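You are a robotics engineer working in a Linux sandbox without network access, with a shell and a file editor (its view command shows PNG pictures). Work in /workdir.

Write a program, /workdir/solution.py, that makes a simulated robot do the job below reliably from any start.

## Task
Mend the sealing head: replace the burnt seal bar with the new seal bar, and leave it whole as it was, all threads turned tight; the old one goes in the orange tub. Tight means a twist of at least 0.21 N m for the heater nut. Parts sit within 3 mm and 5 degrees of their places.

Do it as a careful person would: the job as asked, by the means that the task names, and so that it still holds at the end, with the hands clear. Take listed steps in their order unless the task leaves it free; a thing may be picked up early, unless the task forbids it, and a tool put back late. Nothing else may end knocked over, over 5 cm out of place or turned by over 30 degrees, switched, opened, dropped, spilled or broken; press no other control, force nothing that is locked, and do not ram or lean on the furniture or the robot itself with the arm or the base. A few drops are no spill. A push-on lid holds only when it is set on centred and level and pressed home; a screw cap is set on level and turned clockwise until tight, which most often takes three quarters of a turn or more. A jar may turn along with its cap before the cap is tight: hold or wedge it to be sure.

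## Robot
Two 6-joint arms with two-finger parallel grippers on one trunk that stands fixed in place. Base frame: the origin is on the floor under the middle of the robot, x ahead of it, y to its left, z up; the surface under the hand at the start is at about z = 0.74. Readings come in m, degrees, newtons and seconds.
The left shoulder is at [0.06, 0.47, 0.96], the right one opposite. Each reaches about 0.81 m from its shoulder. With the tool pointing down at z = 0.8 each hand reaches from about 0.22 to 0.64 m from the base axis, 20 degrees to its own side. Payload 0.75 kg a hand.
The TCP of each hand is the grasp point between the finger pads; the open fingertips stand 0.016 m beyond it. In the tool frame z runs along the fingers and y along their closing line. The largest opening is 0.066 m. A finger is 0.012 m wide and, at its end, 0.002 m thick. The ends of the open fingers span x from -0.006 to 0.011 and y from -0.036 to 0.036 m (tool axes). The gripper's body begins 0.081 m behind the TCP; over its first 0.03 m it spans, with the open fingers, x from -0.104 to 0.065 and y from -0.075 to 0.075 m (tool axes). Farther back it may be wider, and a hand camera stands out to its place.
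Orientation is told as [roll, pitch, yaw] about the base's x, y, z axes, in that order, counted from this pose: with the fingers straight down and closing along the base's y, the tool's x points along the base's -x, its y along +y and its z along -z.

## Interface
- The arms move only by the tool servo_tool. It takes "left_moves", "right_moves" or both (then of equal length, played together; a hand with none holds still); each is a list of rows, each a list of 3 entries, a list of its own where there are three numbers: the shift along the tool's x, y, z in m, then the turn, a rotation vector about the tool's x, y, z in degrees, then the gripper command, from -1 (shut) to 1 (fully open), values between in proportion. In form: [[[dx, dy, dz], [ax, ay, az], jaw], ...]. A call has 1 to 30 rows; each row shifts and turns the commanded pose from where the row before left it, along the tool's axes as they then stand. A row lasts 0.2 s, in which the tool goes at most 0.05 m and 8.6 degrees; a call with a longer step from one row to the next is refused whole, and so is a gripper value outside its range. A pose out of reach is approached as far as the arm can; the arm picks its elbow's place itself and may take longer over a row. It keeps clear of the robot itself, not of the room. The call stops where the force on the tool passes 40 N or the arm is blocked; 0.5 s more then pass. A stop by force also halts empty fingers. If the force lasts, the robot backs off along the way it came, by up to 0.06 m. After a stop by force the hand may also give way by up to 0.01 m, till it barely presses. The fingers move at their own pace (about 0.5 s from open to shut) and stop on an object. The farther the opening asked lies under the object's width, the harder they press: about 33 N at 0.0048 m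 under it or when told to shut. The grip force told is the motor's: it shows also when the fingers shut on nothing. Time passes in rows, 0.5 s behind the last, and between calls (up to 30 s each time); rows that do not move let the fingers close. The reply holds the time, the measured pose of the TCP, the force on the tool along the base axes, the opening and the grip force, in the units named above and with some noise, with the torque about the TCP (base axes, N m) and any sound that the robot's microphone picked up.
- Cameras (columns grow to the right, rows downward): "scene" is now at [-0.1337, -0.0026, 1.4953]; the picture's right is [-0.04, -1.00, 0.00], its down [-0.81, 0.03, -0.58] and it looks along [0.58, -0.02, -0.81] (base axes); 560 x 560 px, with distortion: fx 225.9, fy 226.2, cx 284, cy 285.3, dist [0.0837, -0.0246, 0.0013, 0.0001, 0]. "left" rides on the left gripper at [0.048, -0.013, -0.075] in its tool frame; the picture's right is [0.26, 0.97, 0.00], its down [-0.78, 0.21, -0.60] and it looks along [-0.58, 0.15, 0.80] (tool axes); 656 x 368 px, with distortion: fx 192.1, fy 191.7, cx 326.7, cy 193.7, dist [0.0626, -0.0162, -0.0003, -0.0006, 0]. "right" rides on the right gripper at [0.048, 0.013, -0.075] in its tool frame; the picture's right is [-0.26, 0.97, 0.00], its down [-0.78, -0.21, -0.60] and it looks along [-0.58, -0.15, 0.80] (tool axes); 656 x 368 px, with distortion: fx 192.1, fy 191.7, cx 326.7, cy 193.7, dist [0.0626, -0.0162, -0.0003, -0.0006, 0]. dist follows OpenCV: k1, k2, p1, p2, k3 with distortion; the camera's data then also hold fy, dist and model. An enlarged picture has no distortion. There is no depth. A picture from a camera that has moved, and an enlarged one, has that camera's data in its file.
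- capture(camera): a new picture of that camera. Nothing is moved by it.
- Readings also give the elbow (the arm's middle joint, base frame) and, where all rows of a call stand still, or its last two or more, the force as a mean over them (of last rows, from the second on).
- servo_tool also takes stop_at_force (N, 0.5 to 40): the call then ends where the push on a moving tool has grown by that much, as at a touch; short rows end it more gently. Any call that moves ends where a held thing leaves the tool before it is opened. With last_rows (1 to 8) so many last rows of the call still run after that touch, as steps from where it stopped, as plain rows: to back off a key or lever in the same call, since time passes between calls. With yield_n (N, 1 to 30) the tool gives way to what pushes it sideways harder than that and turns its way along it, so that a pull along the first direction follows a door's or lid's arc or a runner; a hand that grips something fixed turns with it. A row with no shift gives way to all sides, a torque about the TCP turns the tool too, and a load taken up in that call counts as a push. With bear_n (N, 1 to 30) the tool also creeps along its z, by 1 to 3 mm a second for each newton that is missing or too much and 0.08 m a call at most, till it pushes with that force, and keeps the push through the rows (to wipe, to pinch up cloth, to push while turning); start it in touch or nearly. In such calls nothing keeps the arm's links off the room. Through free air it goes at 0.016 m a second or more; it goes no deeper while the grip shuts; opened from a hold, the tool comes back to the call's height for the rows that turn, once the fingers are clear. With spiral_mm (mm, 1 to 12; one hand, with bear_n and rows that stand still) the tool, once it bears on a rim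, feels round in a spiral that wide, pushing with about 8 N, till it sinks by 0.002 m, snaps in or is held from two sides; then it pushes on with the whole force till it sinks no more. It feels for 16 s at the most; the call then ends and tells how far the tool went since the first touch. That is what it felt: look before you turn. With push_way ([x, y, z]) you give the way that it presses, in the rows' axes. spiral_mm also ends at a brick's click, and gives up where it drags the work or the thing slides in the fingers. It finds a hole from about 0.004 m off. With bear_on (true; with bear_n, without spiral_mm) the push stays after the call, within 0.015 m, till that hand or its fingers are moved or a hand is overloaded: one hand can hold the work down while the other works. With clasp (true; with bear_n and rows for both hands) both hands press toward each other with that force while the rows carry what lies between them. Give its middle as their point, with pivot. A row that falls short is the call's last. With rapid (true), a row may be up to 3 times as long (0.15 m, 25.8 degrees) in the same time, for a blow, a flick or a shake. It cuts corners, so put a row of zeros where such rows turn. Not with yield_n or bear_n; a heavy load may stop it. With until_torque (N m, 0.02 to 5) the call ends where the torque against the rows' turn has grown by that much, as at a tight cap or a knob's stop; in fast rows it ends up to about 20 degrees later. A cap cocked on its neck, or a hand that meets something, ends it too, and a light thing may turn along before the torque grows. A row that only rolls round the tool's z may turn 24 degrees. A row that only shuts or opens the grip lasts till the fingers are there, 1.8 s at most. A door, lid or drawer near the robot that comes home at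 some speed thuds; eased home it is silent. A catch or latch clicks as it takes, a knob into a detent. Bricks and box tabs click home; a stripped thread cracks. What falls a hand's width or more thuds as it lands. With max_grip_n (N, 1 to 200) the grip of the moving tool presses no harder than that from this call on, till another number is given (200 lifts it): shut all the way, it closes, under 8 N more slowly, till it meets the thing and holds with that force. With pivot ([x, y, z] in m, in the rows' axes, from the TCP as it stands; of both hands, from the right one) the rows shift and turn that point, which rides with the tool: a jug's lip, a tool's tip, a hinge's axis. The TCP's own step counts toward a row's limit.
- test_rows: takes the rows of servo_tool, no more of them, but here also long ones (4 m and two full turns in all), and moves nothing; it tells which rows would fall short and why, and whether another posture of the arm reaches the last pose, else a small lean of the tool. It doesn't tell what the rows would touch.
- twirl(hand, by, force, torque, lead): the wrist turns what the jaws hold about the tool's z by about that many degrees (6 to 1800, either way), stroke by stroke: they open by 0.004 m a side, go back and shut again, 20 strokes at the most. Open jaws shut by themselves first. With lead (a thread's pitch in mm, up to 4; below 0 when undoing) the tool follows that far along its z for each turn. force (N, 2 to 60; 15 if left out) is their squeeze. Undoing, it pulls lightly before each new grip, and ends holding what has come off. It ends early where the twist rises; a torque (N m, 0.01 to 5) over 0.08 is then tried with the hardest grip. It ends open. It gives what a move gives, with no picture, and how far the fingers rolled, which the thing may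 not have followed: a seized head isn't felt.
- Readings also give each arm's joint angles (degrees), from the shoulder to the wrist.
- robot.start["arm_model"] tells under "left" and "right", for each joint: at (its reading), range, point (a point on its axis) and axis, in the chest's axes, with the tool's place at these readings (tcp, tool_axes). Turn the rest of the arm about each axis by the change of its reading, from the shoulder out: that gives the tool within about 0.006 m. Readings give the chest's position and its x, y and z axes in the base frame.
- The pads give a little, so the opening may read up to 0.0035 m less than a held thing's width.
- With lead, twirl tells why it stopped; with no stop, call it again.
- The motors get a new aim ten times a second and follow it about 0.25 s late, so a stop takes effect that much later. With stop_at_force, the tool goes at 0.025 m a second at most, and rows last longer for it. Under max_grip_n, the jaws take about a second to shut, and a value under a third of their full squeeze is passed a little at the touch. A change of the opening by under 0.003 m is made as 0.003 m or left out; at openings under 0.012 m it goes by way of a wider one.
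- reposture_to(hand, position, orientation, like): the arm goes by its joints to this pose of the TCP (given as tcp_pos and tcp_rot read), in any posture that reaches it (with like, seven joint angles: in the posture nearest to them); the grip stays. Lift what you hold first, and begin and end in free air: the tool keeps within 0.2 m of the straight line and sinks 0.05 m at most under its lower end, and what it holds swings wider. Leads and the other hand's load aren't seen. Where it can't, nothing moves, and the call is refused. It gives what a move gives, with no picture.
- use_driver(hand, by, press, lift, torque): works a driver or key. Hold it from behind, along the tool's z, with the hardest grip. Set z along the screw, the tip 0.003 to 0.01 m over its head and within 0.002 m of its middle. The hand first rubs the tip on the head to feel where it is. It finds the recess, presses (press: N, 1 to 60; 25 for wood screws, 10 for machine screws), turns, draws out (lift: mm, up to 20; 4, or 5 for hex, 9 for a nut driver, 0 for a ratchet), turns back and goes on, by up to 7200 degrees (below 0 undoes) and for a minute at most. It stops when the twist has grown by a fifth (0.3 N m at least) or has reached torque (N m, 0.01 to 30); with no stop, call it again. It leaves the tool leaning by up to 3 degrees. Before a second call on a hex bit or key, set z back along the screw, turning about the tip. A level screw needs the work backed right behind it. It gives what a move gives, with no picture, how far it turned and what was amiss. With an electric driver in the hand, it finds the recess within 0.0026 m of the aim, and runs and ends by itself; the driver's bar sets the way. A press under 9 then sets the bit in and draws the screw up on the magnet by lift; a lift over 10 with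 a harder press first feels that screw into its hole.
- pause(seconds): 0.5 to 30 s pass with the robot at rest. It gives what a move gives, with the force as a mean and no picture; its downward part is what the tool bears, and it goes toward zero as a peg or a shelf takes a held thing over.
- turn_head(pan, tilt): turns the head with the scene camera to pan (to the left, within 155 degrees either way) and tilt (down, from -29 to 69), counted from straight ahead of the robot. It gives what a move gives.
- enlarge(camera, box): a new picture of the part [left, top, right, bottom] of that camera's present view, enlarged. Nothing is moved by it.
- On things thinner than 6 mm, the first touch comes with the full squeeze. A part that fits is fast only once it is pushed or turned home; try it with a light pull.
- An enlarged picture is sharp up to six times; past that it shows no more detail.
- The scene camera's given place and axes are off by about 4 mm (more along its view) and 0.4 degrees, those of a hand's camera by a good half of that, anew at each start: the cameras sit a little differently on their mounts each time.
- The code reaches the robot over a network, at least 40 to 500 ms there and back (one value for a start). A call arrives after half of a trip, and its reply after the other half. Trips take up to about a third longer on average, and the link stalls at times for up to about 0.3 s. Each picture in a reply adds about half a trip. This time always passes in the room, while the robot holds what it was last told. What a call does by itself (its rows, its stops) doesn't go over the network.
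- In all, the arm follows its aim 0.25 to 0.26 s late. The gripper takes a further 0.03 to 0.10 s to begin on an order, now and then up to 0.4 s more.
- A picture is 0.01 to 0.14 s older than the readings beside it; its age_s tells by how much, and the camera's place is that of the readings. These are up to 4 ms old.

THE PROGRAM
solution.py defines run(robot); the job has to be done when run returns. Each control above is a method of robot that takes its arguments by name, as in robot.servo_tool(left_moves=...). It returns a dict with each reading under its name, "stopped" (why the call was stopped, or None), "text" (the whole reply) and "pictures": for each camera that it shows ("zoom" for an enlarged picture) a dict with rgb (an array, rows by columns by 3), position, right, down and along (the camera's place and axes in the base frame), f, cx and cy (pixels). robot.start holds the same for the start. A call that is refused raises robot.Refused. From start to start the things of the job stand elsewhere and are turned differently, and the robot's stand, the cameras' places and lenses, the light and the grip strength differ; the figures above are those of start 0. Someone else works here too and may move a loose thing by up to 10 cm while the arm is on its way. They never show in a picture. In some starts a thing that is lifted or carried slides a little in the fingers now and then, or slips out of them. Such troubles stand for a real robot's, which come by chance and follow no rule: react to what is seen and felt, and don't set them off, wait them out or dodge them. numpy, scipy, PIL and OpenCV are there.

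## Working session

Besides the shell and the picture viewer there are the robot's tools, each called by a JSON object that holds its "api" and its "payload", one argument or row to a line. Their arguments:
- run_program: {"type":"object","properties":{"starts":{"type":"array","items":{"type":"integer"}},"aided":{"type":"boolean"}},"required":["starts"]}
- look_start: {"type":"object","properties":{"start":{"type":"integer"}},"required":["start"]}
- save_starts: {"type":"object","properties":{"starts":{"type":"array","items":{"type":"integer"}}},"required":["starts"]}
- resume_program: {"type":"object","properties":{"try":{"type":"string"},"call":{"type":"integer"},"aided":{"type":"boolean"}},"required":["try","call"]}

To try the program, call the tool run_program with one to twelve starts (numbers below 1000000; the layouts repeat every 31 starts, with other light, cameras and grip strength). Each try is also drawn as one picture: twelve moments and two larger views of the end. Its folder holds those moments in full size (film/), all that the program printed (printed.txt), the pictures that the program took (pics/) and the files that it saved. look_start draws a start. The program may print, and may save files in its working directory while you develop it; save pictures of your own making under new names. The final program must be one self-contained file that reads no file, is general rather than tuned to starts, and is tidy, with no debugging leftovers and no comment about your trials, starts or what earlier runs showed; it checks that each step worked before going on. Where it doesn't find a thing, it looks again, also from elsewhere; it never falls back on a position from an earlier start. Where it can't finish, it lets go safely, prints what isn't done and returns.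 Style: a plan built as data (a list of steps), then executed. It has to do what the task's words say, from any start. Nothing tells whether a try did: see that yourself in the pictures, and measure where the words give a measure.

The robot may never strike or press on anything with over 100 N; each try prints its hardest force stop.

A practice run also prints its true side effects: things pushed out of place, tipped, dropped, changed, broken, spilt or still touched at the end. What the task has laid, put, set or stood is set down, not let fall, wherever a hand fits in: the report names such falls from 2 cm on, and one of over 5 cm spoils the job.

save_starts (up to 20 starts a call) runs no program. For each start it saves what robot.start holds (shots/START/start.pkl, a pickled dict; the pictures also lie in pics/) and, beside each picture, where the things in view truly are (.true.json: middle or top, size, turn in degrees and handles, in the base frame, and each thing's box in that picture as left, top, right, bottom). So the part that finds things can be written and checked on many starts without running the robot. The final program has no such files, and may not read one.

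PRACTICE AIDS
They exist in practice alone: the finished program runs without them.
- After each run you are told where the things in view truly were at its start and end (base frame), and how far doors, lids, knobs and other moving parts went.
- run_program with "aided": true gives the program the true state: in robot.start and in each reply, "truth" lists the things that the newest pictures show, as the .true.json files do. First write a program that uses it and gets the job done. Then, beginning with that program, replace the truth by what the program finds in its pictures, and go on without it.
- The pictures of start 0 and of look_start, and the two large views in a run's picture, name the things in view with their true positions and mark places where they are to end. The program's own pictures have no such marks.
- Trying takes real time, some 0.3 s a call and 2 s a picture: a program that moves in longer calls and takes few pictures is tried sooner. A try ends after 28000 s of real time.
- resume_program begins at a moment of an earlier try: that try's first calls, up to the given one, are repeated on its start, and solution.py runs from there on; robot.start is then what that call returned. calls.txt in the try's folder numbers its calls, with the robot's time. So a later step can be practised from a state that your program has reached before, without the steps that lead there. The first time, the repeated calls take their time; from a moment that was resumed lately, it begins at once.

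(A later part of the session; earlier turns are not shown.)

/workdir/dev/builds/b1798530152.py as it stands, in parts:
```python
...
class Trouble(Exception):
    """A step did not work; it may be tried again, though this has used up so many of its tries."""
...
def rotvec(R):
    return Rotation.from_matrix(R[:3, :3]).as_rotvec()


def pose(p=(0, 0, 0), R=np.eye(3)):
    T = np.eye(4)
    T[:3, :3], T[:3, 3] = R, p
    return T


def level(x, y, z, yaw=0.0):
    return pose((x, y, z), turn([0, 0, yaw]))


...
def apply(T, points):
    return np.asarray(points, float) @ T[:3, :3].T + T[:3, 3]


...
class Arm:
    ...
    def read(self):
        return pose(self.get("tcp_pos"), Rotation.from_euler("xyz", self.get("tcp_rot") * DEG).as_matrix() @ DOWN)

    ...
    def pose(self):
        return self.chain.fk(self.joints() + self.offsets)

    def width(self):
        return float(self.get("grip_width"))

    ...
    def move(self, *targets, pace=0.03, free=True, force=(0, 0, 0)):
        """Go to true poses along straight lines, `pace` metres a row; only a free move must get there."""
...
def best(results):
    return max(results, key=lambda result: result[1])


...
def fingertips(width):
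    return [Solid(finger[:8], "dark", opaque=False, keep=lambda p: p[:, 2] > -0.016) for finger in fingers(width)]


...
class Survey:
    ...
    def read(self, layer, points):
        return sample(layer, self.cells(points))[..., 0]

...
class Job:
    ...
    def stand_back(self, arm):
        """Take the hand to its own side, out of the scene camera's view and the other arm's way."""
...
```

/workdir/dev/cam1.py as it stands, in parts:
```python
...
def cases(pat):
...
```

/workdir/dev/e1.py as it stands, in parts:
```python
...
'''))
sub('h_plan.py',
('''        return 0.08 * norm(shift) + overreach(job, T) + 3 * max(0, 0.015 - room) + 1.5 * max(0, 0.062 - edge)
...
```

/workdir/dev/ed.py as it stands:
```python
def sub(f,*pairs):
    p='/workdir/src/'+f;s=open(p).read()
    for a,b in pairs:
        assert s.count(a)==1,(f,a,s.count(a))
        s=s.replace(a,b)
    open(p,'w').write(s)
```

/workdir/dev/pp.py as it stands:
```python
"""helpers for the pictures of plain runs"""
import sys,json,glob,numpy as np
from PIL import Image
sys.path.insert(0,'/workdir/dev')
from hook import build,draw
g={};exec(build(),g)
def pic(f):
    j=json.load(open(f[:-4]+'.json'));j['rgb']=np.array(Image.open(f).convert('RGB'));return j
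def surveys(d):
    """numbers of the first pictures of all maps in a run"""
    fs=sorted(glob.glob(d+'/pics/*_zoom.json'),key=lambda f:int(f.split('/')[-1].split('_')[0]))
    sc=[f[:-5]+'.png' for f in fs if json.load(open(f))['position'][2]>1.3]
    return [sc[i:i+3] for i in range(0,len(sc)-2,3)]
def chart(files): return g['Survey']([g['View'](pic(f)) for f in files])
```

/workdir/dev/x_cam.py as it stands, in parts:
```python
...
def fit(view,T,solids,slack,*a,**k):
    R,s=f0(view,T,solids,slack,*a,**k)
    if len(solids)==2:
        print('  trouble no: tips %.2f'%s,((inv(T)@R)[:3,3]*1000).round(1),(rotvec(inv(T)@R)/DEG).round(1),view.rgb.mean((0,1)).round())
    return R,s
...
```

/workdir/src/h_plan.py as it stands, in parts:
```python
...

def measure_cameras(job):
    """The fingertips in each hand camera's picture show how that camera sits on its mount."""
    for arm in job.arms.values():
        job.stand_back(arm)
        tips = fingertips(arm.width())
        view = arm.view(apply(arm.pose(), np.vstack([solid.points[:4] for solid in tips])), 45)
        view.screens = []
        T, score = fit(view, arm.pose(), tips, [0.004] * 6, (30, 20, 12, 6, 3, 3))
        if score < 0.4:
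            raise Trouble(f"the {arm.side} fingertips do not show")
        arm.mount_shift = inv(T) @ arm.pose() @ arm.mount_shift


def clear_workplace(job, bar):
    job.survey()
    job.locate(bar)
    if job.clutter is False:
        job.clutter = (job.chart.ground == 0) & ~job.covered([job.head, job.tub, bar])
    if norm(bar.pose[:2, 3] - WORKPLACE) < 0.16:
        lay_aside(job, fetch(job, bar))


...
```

View /workdir/dev/a.png

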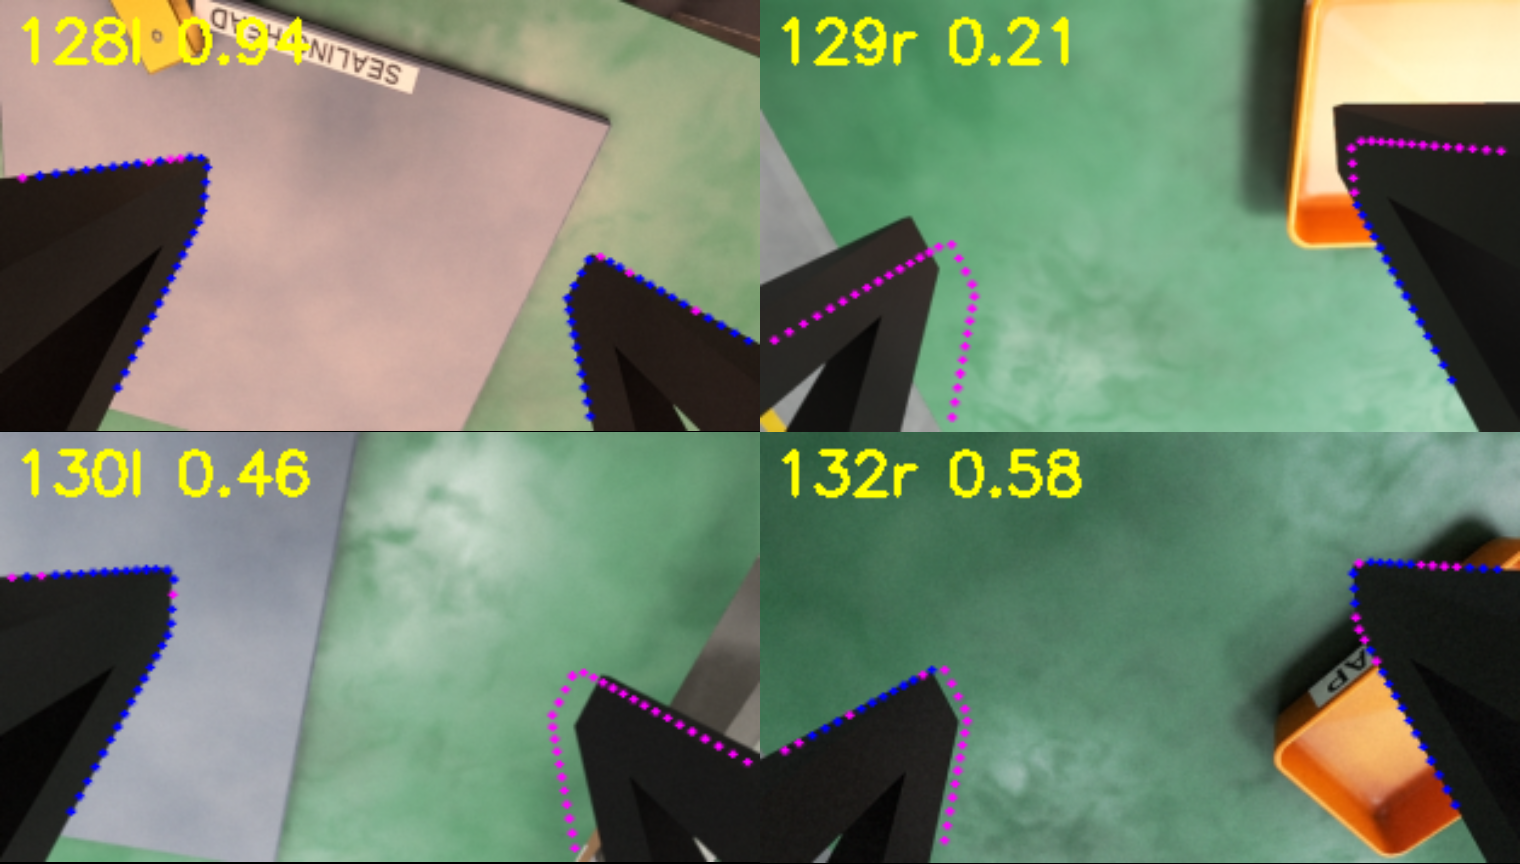

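```bash
cd /workdir/dev; cat > cam2.py <<'E'
from cam1 import *
import time
from itertools import product
for name,v,T0,tips in cases('/workdir/runs/05[1-9]*'):
    T,s=fit(v,T0,tips,[.004]*6,(30,20,12,6,3,3));t=time.time()
    R=sorted((fit(v,T0,tips,[.008]*3+[.004]*3,(12,6,3,3,3),start=T0@pose(d)) for d in product((-.005,0,.005),repeat=3)),key=lambda r:-r[1])
    f=lambda T:((inv(T0)@T)[:3,3]*1000).round(1)
    print(name,'%.2f'%s,f(T),'| %.2f'%R[0][1],f(R[0][0]),(rotvec(inv(T0)@R[0][0])/DEG).round(2),'n',sum(np.abs(f(r[0])-f(R[0][0])).max()<.5 for r in R),'%.1fs'%(time.time()-t))
E
python3 cam2.py
```

```text
111l 0.86 [ 2.3  1.3 -1.6] | 0.87 [ 2.4  1.3 -1.7] [ 0.02 -0.01 -0.04] n 24 0.6s
111r 0.80 [-3.2 -2.2  1.2] | 0.88 [-3.2 -2.2  1.3] [-0.03 -0.    0.05] n 15 0.3s
113l 0.86 [ 0.1  0.7 -0.7] | 0.94 [ 0.1  0.7 -0.7] [ 0.05  0.   -0.08] n 20 0.3s
113r 0.91 [ 3.   0.7 -0.2] | 0.96 [ 3.   0.7 -0.2] [-0.01 -0.01  0.02] n 21 0.3s
128l 0.94 [-1.2  5.   1.1] | 0.94 [-1.2  5.   1.2] [ 0.01 -0.01 -0.02] n 11 0.3s
128r 0.89 [-0.2  0.6  0.8] | 0.93 [-0.2  0.6  0.8] [-0.   -0.01 -0.  ] n 24 0.3s
129l 0.89 [ 0.7 -1.6  0.6] | 0.93 [ 0.7 -1.6  0.6] [ 0.02 -0.01 -0.03] n 26 0.3s
129r 0.21 [ 0.1  0.3 -0. ] | 0.97 [ 7.4 -2.4 -2.8] [-0.02 -0.01  0.05] n 6 0.3s
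130l 0.46 [ 0.4 -0.9 -0.2] | 0.92 [ 3.4  0.5 -7. ] [ 0.04 -0.   -0.07] n 5 0.3s
130r 0.84 [1.  0.6 2.4] | 0.85 [1.  0.6 2.5] [-0.02 -0.    0.03] n 22 0.4s
131l 0.85 [ 3.9  1.1 -3. ] | 0.96 [ 4.   1.1 -3.1] [ 0.04 -0.01 -0.06] n 15 0.6s
131r 0.87 [ 2.2 -2.3  2.4] | 0.92 [ 2.1 -2.3  2.5] [ 0.01 -0.02 -0.01] n 22 0.6s
132l 0.88 [0.4 3.  3.4] | 0.96 [0.3 2.9 3.8] [ 0.04 -0.   -0.06] n 17 0.5s
132r 0.58 [ 2.   0.8 -1.2] | 0.90 [ 3.2  0.2 -4.3] [ 0.01 -0.01 -0.01] n 18 0.5s
133l 0.92 [ 1.1 -1.5 -0.3] | 0.91 [ 1.1 -1.5 -0.3] [-0.03 -0.01  0.05] n 25 0.4s
133r 0.89 [3.5 2.6 0.8] | 0.93 [3.5 2.7 0.9] [-0.02 -0.01  0.05] n 11 0.4s
134l 0.89 [0.3 2.3 0.2] | 0.92 [0.3 2.3 0.2] [ 0.02 -0.01 -0.04] n 20 0.4s
134r 0.88 [-1.5 -1.1  1.8] | 0.89 [-1.5 -1.1  1.8] [-0.01 -0.01  0.01] n 23 0.5s
135l 0.91 [0.  2.6 2.9] | 0.92 [-0.   2.5  3.1] [ 0.03 -0.   -0.05] n 16 0.4s
135r 0.94 [ 2.8 -3.4  2.5] | 0.95 [ 2.7 -3.4  2.6] [ 0.02 -0.01 -0.03] n 19 0.6s
136l 0.88 [ 0.2  3.  -3.3] | 0.92 [ 0.2  3.1 -3.4] [ 0.02 -0.   -0.05] n 13 0.4s
136r 0.91 [ 0.2 -1.9  4.3] | 0.94 [ 0.1 -1.9  4.6] [-0.01 -0.02  0.02] n 21 0.4s
137l 0.93 [ 1.4 -0.5 -3.9] | 0.96 [ 1.4 -0.5 -3.9] [-0.01 -0.01  0.01] n 24 0.4s
137r 0.80 [ 0.5 -0.  -0.8] | 0.84 [ 0.5 -0.  -1. ] [-0.03 -0.    0.04] n 20 0.4s
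```

```bash
cd /workdir/dev; cat > e4.py <<'E'
from ed import sub
s=open('/workdir/src/h_plan.py').read()
a=s.index('def measure_cameras');b=s.index('def clear_workplace')
sub('h_plan.py',(s[a:b],'''def measure_cameras(job):
    """The fingertips in each hand camera's picture show how that camera sits on its mount."""
    for arm in job.arms.values():
        job.stand_back(arm)
        tips = fingertips(arm.width())
        view = arm.view(apply(arm.pose(), np.vstack([solid.points[:4] for solid in tips])), 45)
        view.screens = []
        T, score = best(fit(view, arm.pose(), tips, [0.008] * 3 + [0.004] * 3, start=arm.pose() @ pose(shift))
                        for shift in product(np.linspace(-0.0075, 0.0075, 4), repeat=3))
        if score < 0.6:
            arm.move(arm.pose() @ level(0, 0, 0, 40 * DEG))       # for another background next time
            raise Trouble(f"the {arm.side} fingertips do not show")
        arm.mount_shift = inv(T) @ arm.pose() @ arm.mount_shift


'''))
E
python3 e4.py; cd ..; grep -n -B7 -A6 "trouble: the right nut does not" runs/050_start133/trace.txt | cut -c1-150; sed -n '/step 2 /,/step 3 /p' runs/050_start137/trace.txt | cut -c1-130; cd dev; python3 -c "
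from mont import mont
import glob
print(glob.glob('../runs/050_start133/v25[3-5].jpg'),glob.glob('../runs/050_start133/v74[7-9].jpg'))"; cat mont.py
```

```text
189-  248 seat right nut rise 7.0 0.68 [ 0.8 -0.5  1.2] [0.2 0.2 0. ]
190-      in hand [ 1.5  1.7 19.8]
191-  249 r st [396. -44. 828.] e [-0.4  0.6 -0.9 -0.   0.  -0.3] F [-3. -3. -0.] w 0.0383
192-  251 r roll [396.5 -44.3 827.6] q6 159 F [-3. -4. -1.] Tz -0.02 w 0.0284 
193-  254 see head 0.66 [-3.2 -0.  -0.4] [-0.1  0.5 -0.1]
194-  255 seat right nut rise 7.0 0.20 [ 0.3 -0.4  1.8] [ 0.1  0.  -0. ]
195-      in hand [-1.4 -2.7 19.5]
196:  trouble: the right nut does not show in its place
197-  256 r mv [396. -46. 866.] e [-0.9 -1.3 -3.6 -0.1 -0.   0.1] F [-0. -1. -4.] w 0.0383
198-  257 r mv [ 278. -441.  947.] e [-2.3 -0.8 -3.3  0.   0.3  0.1] F [ 6.  1. -0.] w 0.0383
199-  260 locate head [(1.1, [351, -13]), (0.91, [351, -13])] [355.  -6. 740.]
200-  260 locate tub [(0.72, [345, -313]), (0.49, [332, -283])] [ 345. -312.  740.]
201-take off the right nut
202- [step 6 call 260 t 428.9]
--
596-      in hand [-4.8  2.6 25.8]
597-  740 r st [389. -49. 829.] e [ 1.   2.6  4.3 -0.1 -0.4  0.1] F [-0.  0. -2.] w 0.038
598-      twist angle 0
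599-      felt 37 32 46 | grip 32.2 []
600-  748 see head 0.58 [-2.   1.  -0.3] [-0.4 -0.1 -0.2]
601-  749 seat right nut rise 0.0 0.32 [ 0.5 -0.5 -2.7] [0.1 0.1 0. ]
602-      in hand [-9.4 -2.4 31.6]
603:  trouble: the right nut does not show in its place
604-  750 r mv [394. -49. 869.] e [-0.6  0.5 -1.3 -0.  -0.1 -0. ] F [-0. -1. -4.] w 0.038
605-  751 r mv [ 278. -439.  948.] e [-1.8  1.5 -2.3 -0.1  0.5  0.2] F [ 6.  2. -0.] w 0.038
606-  754 locate head [(0.95, [350, -17]), (0.89, [350, -17])] [350.  -8. 740.]
607-  754 locate tub [(0.69, [345, -312]), (0.59, [343, -306]), (0.42, [334, -338])] [ 350. -314.  737.]
608-  755 r mv [388. -50. 895.] e [ 0.8 -2.2  0.9 -0.3 -0.2 -0. ] F [-7. -9. -3.] w 0.038
609-  756 see head 0.67 [-0.3  3.6 -0.8] [0.7 0.5 0.1]
 [step 2 call 9 t 6.7]
  10 r mv [378. -22. 890.] e [-1.2 -2.7 -1.5 -0.1  0.5 -0.2] F [ -8. -11.  -1.] w 0.039
  11 see head 0.65 [ 1.7 -7.2 -0.8] [-2.7  0.3 -0.6]
  12 r mv [381. -19. 839.] e [ 0.6 -0.1 -2.9 -0.4  0.1  0.1] F [-0. -1.  2.] w 0.039
  13 see head 0.67 [ 0.6  0.4 -0.2] [-0.1  0.  -0.2]
  14 r mv [383. -19. 825.] e [ 0.9  0.4 -1.1  0.2 -0.3  0.2] F [1. 3. 4.] w 0.039
  14 r st [383. -19. 825.] e [ 0.9  0.4 -1.1  0.2 -0.3  0.2] F [1. 3. 4.] w 0.039
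  15 r mv [382. -20. 805.] e [ 0.2 -0.2 -0.2  0.2  0.1  0. ] F [0. 2. 2.] w 0.039
  15 r st [382. -20. 805.] e [ 0.2 -0.2 -0.2  0.2  0.1  0. ] F [0. 2. 2.] w 0.039
  17 r mv! [379. -19. 804.] e [ 29.7 -18.9  -0.   -0.4  -0.9  -1.6] F [25. -1. -8.] w 0.0295
  20 r mv [379. -18. 853.] e [ 0.5  0.2 -1.3  0.1  0.  -0.2] F [-0. -1. -5.] w 0.0395
  21 see head 0.67 [-0.1 -0.6  0.1] [-0.1  0.1  0.9]
  trouble: the head is not yet within reach
  22 r mv [380. -18. 869.] e [ 0.6  0.3 -0.9 -0.  -0.  -0.1] F [ 0. -0. -4.] w 0.0395
  23 r mv [ 281. -438.  950.] e [ 0.9  2.   0.1 -0.  -0.2  0.2] F [6. 1. 1.] w 0.0395
  26 locate head [(1.08, [378, -19]), (0.89, [378, -19])] [380. -20. 740.]
  26 locate tub [(1.09, [410, -312]), (0.95, [410, -312]), (0.74, [410, -312])] [ 410. -312.  740.]
  27 r mv [382. -23. 892.] e [ 1.3 -3.2  0.2 -0.3 -0.1 -0.4] F [ -8. -11.  -2.] w 0.0395
  28 see head 0.67 [-1.   0.2 -0.3] [0.1 0.3 0.1]
  29 r mv [381. -21. 841.] e [ 0.7 -0.3 -1.  -0.5  0.3  0.2] F [3. 1. 1.] w 0.0395
  30 see head 0.66 [0.5 0.2 0. ] [-0.1 -0.2 -0.1]
  31 r mv [381. -20. 826.] e [-0.2  0.  -0.4  0.2 -0.1 -0.1] F [1. 2. 3.] w 0.0395
  31 r st [381. -20. 826.] e [-0.2  0.  -0.4  0.2 -0.1 -0.1] F [1. 2. 3.] w 0.0395
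  32 r mv [380. -20. 805.] e [-1.  -0.1 -0.   0.2 -0.2 -0. ] F [2. 3. 3.] w 0.0395
  32 r st [380. -20. 805.] e [-1.  -0.1 -0.   0.2 -0.2 -0. ] F [2. 3. 3.] w 0.0395
  34 r mv! [346.   2. 804.] e [-3.3  2.4 -0.   0.   0.2  0.5] F [ -1. -20.  -9.] w 0.0295
  37 r mv [346.   3. 856.] e [ 0.4  0.8  2.2  0.  -0.2 -0. ] F [-1. -2. -4.] w 0.0395
  38 see head 0.63 [0.1 0.4 0.1] [ 0.  0. -0.]
undo the left nut
 [step 3 call 38 t 59.1]
['../runs/050_start133/v255.jpg', '../runs/050_start133/v254.jpg'] ['../runs/050_start133/v748.jpg', '../runs/050_start133/v749.jpg']
import sys
from PIL import Image,ImageDraw
def mont(files,out,cols=3,w=656,h=400,labels=None):
    rows=(len(files)+cols-1)//cols
    W=Image.new('RGB',(cols*w,rows*h))
    for i,f in enumerate(files):
        im=Image.open(f) if isinstance(f,str) else Image.fromarray(f)
        k=min(w/im.width,h/im.height);im=im.resize((int(im.width*k),int(im.height*k)),Image.LANCZOS)
        W.paste(im,((i%cols)*w,(i//cols)*h))
        lab=labels[i] if labels else (f.split('/')[-1] if isinstance(f,str) else str(i))
        ImageDraw.Draw(W).text(((i%cols)*w+3,(i//cols)*h+3),lab,fill=(255,255,0))
    W.save(out)
if __name__=='__main__':
    mont(sys.argv[5:],sys.argv[1],int(sys.argv[2]),int(sys.argv[3]),int(sys.argv[4]))
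```

```bash
cd /workdir; ls; ls runs | tail -15; wc -l src/*.py; cat solution.py | head -20; df -h /workdir | tail -1; free -m
```

```text
__pycache__
dev
pics
runs
shots
solution.py
src
start0
050_start136
050_start137
051_start111
051_start113
051_start128
051_start129
051_start130
051_start131
051_start132
051_start133
051_start134
051_start135
051_start136
051_start137
ex_042_start8.pkl
  101 src/a_geom.py
  271 src/b_arm.py
  218 src/c_sight.py
  198 src/d_shapes.py
  104 src/e_survey.py
  268 src/f_job.py
  369 src/g_moves.py
  268 src/h_plan.py
 1797 total
import sys;sys.path.insert(0,'/workdir/dev')
from hook import *
exec(compile(open('/workdir/dev/builds/b1798530152.py').read(),'/workdir/dev/builds/b1798530152.py','exec'))
f0=fit
def fit(view,T,solids,slack,*a,**k):
    R,s=f0(view,T,solids,slack,*a,**k)
    if len(solids)==2:
        print('  trouble no: tips %.2f'%s,((inv(T)@R)[:3,3]*1000).round(1),(rotvec(inv(T)@R)/DEG).round(1),view.rgb.mean((0,1)).round())
    return R,s
PLAN[0]=(PLAN[0][0],lambda job:[measure_cameras(job)])
def attempt(job,action,*things):
    try: action(job,*things)
    except Trouble as t: print('  trouble',t)
    raise SystemExit

run0=run
def run(robot): main(globals(),robot,None,0,0)
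/dev/vda        252G  3.4G   78G   5% /
               total        used        free      shared  buff/cache   available
Mem:            3984         352        3147          13         722        3631
Swap:              0           0           0
```

```bash
cd /workdir; cat src/a_geom.py src/b_arm.py
```

```text
"""Mend the sealing head: swap the burnt seal bar for the new one and put the head together again.

The head is drawn to a place that both arms reach, taken apart, rebuilt and pushed back. Things are
found by colour from above, then measured by fitting their outlines in enlarged hand-camera
pictures; the same fits correct the arms' readings. The job is the list PLAN at the end.
Units are metres and radians unless a name or a comment says otherwise.
"""
from contextlib import suppress
from dataclasses import dataclass, field
from itertools import product

import cv2
import numpy as np
from scipy.ndimage import maximum_filter1d, zoom
from scipy.optimize import least_squares
from scipy.spatial import ConvexHull
from scipy.spatial.transform import Rotation

TABLE = 0.74
DEG = np.pi / 180
DOWN = np.diag([-1.0, 1.0, -1.0])


class Trouble(Exception):
    """A step did not work; it may be tried again, though this has used up so many of its tries."""

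    def __init__(self, words, tries=0):
        super().__init__(words)
        self.tries = tries


class Setback(Exception):
    """The head has been put together wrongly, and has to come apart again."""


# ---------------------------------------------------------------- poses

def turn(vector):
    return Rotation.from_rotvec(vector).as_matrix()


def rotvec(R):
    return Rotation.from_matrix(R[:3, :3]).as_rotvec()


def pose(p=(0, 0, 0), R=np.eye(3)):
    T = np.eye(4)
    T[:3, :3], T[:3, 3] = R, p
    return T


def level(x, y, z, yaw=0.0):
    return pose((x, y, z), turn([0, 0, yaw]))


def inv(T):
    return pose(-T[:3, :3].T @ T[:3, 3], T[:3, :3].T)


def apply(T, points):
    return np.asarray(points, float) @ T[:3, :3].T + T[:3, 3]


def raised(T, dz):
    return pose((0, 0, dz)) @ T


def backed(T, distance):
    """A tool's pose drawn back along its fingers."""
    return T @ pose((0, 0, -distance))


def at_height(T, z):
    return raised(T, z - T[2, 3])


def yaw_of(T):
    return np.arctan2(T[1, 0], T[0, 0])


def roll_of(T):
    return np.arctan2(T[2, 1], T[2, 2])


def tilt_of(T):
    return np.arccos(np.clip(T[2, 2], -1, 1))


def wrap(angle):
    return (angle + np.pi) % (2 * np.pi) - np.pi


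def gap(A, B):
    """The shift and the turn, in base axes, that take B to A."""
    return np.r_[A[:3, 3] - B[:3, 3], rotvec(A[:3, :3] @ B[:3, :3].T)]


def norm(v):
    return np.linalg.norm(v, axis=-1)


# ---------------------------------------------------------------- arms

STILL = ((0, 0, 0), (0, 0, 0))
FINEST = 0.0004          # the size of a pixel on a thing; finer pictures only add knurls and grain


class Chain:
    """Kinematics of one arm, from the model that the robot gives."""
    JOINTS = [0, 1, 3, 4, 5, 6]

    def __init__(self, model, chest):
        axes = np.array(model["axis"])[self.JOINTS]
        mirror = -np.sign(axes[0, 2])
        self.signs = np.array([mirror, 1, 1, mirror, 1, mirror])
        self.axes = axes * (self.signs / norm(axes))[:, None]
        self.zero = self.angles(model["at"])
        self.points = np.array(model["point"])[self.JOINTS] + chest
        self.tool = pose(np.array(model["tcp"]) + chest, turn(rotvec(np.array(model["tool_axes"]).T)))
        self.shoulder = self.points[1]

    def angles(self, readings):
        """Joint angles, counted the same way round on both arms."""
        return np.array(readings)[self.JOINTS] * self.signs * DEG

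    def forward(self, q):
        """The tool's pose and the Jacobian."""
        T, lines = np.eye(4), []
        for point, axis, R in zip(self.points, self.axes, turn(self.axes * (q - self.zero)[:, None])):
            lines.append((apply(T, point), T[:3, :3] @ axis))
            T = T @ pose(point - R @ point, R)
        T = T @ self.tool
        points, axes = np.array(lines).transpose(1, 0, 2)
        return T, np.c_[np.cross(axes, T[:3, 3] - points), axes].T

    def fk(self, q):
        return self.forward(q)[0]

    def ik(self, T, q):
        q = np.array(q, float)
        for _ in range(40):
            F, J = self.forward(q)
            error = gap(T, F)
            if np.abs(error).max() < 1e-6:
                break
            step = np.linalg.solve(J.T @ J + 1e-6 * np.eye(6), J.T @ error)
            q += step * min(1, 0.5 / np.abs(step).max())
        return q

    def posture(self, T):
        """Elbow-up joint angles for a pose that points roughly down."""
        dx, dy = T[:2, 3] - self.shoulder[:2]
        bearing = -np.arctan2(dy, dx)
        q = np.array([bearing, 0.3, 1.3, 0, 1.4, 0])
        q[5] = wrap(yaw_of(T) - yaw_of(self.fk(q)))
        q = self.ik(T, q)
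        q[5] = wrap(q[5])
        return q

    def span(self, T):
        """How far the wrist is from the shoulder at this pose."""
        return norm(T[:3, 3] - 0.2 * T[:3, 2] - self.shoulder)

    def within_reach(self, T):
        """The pose itself, or leaning outward just so far that the arm need not be stretched straight."""
        axis = np.cross(T[:3, 3] - self.shoulder, [0, 0, 1])
        for lean in np.arange(0, 20, 0.5) * DEG:
            leaning = pose(T[:3, 3], turn(lean * axis / norm(axis)) @ T[:3, :3])
            if self.span(leaning) < 0.596:
                return leaning
        raise Trouble("the place is out of reach")

    def course(self, q0, T, pace):
        """Joint angles, row by row, that take the tool from q0 along a straight line to T."""
        start, T = self.fk(q0), self.within_reach(T)
        q1 = self.posture(T)
        if abs(wrap(q1[5] - q0[5])) < 0.1:
            q1[5] = q0[5] + wrap(q1[5] - q0[5])
        n = int(max(norm(gap(T, start)[:3]) / pace, norm(gap(T, start)[3:]) / (8 * DEG),
                    abs(q1[5] - q0[5] - q1[0] + q0[0]) / (8 * DEG))) + 2
        return np.array([self.ik(pose(p, self.fk(q)[:3, :3]), q)
                         for p, q in zip(np.linspace(start[:3, 3], T[:3, 3], n), np.linspace(q0, q1, n))])


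class Arm:
    """One arm. Its poses are true ones: the readings corrected by joint offsets found by sight.

    Friction leaves each joint behind its command by a lag that depends on the way it last moved.
    The lags are learnt from every move and added to the next commands.
    """
    LAG_PER_REACH = np.array([[0, -1.8, 0, 0, 0, 0], [0, -4.5, 0, 0, 0, 0]]) * DEG
    STIFFNESS = np.array([200, 200, 200, 100, 100, 100])       # N m per radian

    def __init__(self, job, side):
        self.job, self.side = job, side
        start = job.reading
        self.chain = Chain(start["arm_model"][side], np.array(start["chest position"]))
        self.command, self.anchored = self.read(), False
        self.opening = 0.066
        self.offsets = np.zeros(6)
        self.lags = np.array([[0.15, -0.2, 0, 0.2, 0.3, 0.2], [-0.15, -2.8, -0.9, -0.2, -0.25, -0.25]]) * DEG
        self.lens = View(start["pictures"][side])
        self.mount = inv(self.read()) @ self.lens.pose
        self.mount_shift = np.eye(4)
        self.sighted = False
        self.load, self.held, self.gauge = None, None, 0.0

    def get(self, name):
        return np.array(self.job.reading[f"{self.side}_{name}"])

    def read(self):
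        return pose(self.get("tcp_pos"), Rotation.from_euler("xyz", self.get("tcp_rot") * DEG).as_matrix() @ DOWN)

    def joints(self):
        return self.chain.ik(self.read(), self.chain.angles(self.get("joint angles")))

    def pose(self):
        return self.chain.fk(self.joints() + self.offsets)

    def width(self):
        return float(self.get("grip_width"))

    def carried(self):
        """The pose of the part in the hand."""
        return self.pose() @ self.held

    def distance(self, T):
        return norm(T[:2, 3] - self.chain.shoulder[:2])

    def lag_table(self, q):
        return self.lags + self.LAG_PER_REACH * (self.distance(self.chain.fk(q)) - 0.55)

    def lag(self):
        q = self.joints()
        return self.chain.ik(self.command, q) - q

    def neutral(self):
        """The command in the middle of the friction band, at which the arm neither pushes nor creeps."""
        q = self.joints()
        return self.chain.fk(q + self.lag_table(q).mean(0))

    def anchor(self):
        """At the start and after a stop the command is only roughly known; naming a pose makes it exact."""
        T = self.neutral()
        angles = Rotation.from_matrix(T[:3, :3] @ DOWN).as_euler("xyz", degrees=True)
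        with suppress(self.job.robot.Refused):
            reply = self.job.call("reposture_to", hand=self.side, position=T[:3, 3].tolist(),
                                  orientation=angles.tolist(), like=self.get("joint angles").tolist())
            self.command, self.anchored = T, not reply["stopped"]

    def deflection(self, q, force):
        """How far the commands have to lead the joints for the tool to push with this force."""
        return self.chain.forward(q)[1][:3].T @ force / self.STIFFNESS

    def play(self, rows, **options):
        """Play rows of (shift, turn); tell whether they ran to their end."""
        jaw = float(np.clip(self.opening / 0.033 - 1, -1, 1))
        for i in range(0, len(rows), 30):
            moves = [[list(map(float, shift)), [float(a / DEG) for a in by], jaw] for shift, by in rows[i:i + 30]]
            reply = self.job.call("servo_tool", **{self.side + "_moves": moves}, **options)
            if reply["stopped"] or "out of reach" in reply["text"]:
                self.command, self.anchored = self.read(), False
                return False
        for shift, by in rows:
            self.command = self.command @ pose(shift, turn(by))
        return True

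    def follow(self, poses, **options):
        """Command these poses, in the frame of the readings, one after the other."""
        rows, A = [], self.command
        for B in poses:
            step = inv(A) @ B
            shift, by = step[:3, 3], rotvec(step)
            n = int(max(norm(shift) / 0.048, norm(by) / (8.4 * DEG))) + 1
            rows += [(turn(by * i / n).T @ shift / n, by / n) for i in range(n)]
            A = B
        return self.play(rows, **options)

    def move(self, *targets, pace=0.03, free=True, force=(0, 0, 0)):
        """Go to true poses along straight lines, `pace` metres a row; only a free move must get there."""
        if not self.anchored and self.pose()[2, 3] > TABLE + 0.11:
            self.anchor()
        chain, q, way, poses = self.chain, self.joints(), np.zeros(6), []
        lag = self.lag_table(q).mean(0) if np.any(force) else self.lag()
        for T in targets:
            q0, course = q, chain.course(q + self.offsets, T, pace) - self.offsets
            for k, step in enumerate(np.diff(course, axis=0)):
                moving = np.abs(step) > 0.1 * DEG / (len(course) - 1)
                way = np.where(moving, np.sign(step), way)
                before, lag = lag, np.where(moving, np.where(step > 0, *self.lag_table(q + step)), lag)
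                if k == 0 and np.abs(lag - before).max() > 0.5 * DEG:
                    poses.append(chain.fk(q + before + 0.85 * (lag - before) + self.deflection(q, force)))
                q = q + step
                poses.append(chain.fk(q + lag + self.deflection(q, force)))
        done = self.follow(poses)
        if free:
            if not done or norm(gap(self.pose(), T)[:3]) > 0.03:
                raise Trouble(f"the {self.side} arm was stopped on its way")
            self.learn(q0, way)

    def learn(self, q0, way):
        q, lag = self.joints(), self.lag()
        table = self.lag_table(q)
        for j in np.flatnonzero((q - q0) * way * self.anchored > 0.2 * DEG):
            k = int(way[j] < 0)
            surprise = np.clip(lag[j] - table[k, j], -1.5 * DEG, 1.5 * DEG)
            self.lags[[k, 1 - k], j] += np.array([0.45, 0.25]) * surprise

    def settle(self, T, across=0.0006, along=0.002, tries=6):
        """Creep up to a true pose; the stiffly running waist and shoulder rest where they can."""
        chain = self.chain
        weights = 1 / np.array([3e-4, 3e-4, 6e-4, 0.5 * DEG, 0.5 * DEG, 0.3 * DEG])
        for _ in range(tries):
            q = self.joints()
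            F, J = chain.forward(q + self.offsets)
            error = gap(T, F)
            if norm(error[:2]) < across and abs(error[2]) < along and abs(error[5]) < 0.4 * DEG \
                    and norm(error[3:5]) < DEG:
                return True
            if abs(error[2]) < along / 2:
                error[2] = 0
            free = np.abs(np.linalg.solve(J, error)) > np.array([0.12, 0.45, 0, 0, 0, 0]) * DEG
            step = np.zeros(6)
            step[free] = np.linalg.lstsq(weights[:, None] * J[:, free], weights * error, rcond=None)[0]
            way = np.sign(step) * (np.abs(step) > 0.06 * DEG)
            lag, (forth, back) = self.lag(), 0.8 * self.lag_table(q)
            lag = np.where(way > 0, np.maximum(lag, forth), np.where(way < 0, np.minimum(lag, back), lag))
            if not self.follow([chain.fk(q + step * np.abs(way) + lag)]):
                break
            self.learn(q, way)
        return False

    def relax(self):
        self.follow([self.neutral()])

    def wiggle(self, down=5, aside=12):
        """Press down while a sideways push goes round twice and fades; both in newtons."""
        q, share = self.joints(), np.linspace(0, 1, 17)
        lag = self.lag_table(q).mean(0)
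        lag[1] = self.lag_table(q)[0, 1]
        pushes = aside * np.minimum(1, 2 - 2 * share) * np.exp(4j * np.pi * share)
        forces = [(push.real, push.imag, -down) for push in pushes] + [(0, 0, 0)]
        self.follow([self.chain.fk(q + lag + self.deflection(q, force)) for force in forces])

    def feel_in(self):
        """Bear lightly on a rim and feel round in a spiral till the held part sinks."""
        self.play([STILL] * 2, bear_n=4, spiral_mm=5)
        self.command, self.anchored = self.read(), False

    def grip(self, opening):
        self.opening = opening
        self.play([STILL])

    def roll(self, to, opening, sink=0.0, pace=24 * DEG, **options):
        """Set the fingers, then turn the wrist alone; its angle grows anticlockwise as seen from above."""
        angle = to - self.joints()[5] - self.lag()[5]
        n = int(abs(angle) / pace + 0.01) + 1
        rows = [STILL] * (opening != self.opening) + [((0, 0, sink / n), (0, 0, -angle / n))] * n
        self.opening = opening
        return self.play(rows, **options)

    def view(self, points, margin):
        """An enlarged picture of where these points should be, placed by the true pose; the fingers hide some."""
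        tool = self.pose()
        self.lens.pose = tool @ self.mount_shift @ self.mount
        view = self.job.enlarge(self.side, self.lens, points, margin)
        view.pose = tool @ self.mount_shift @ inv(self.read()) @ view.pose
        view.shrink(min(1, apply(inv(view.pose), points)[:, 2].mean() / view.f[0] / FINEST))
        view.screens = placed(map(Solid, fingers(self.width())), inv(view.pose) @ tool)
        return view
```

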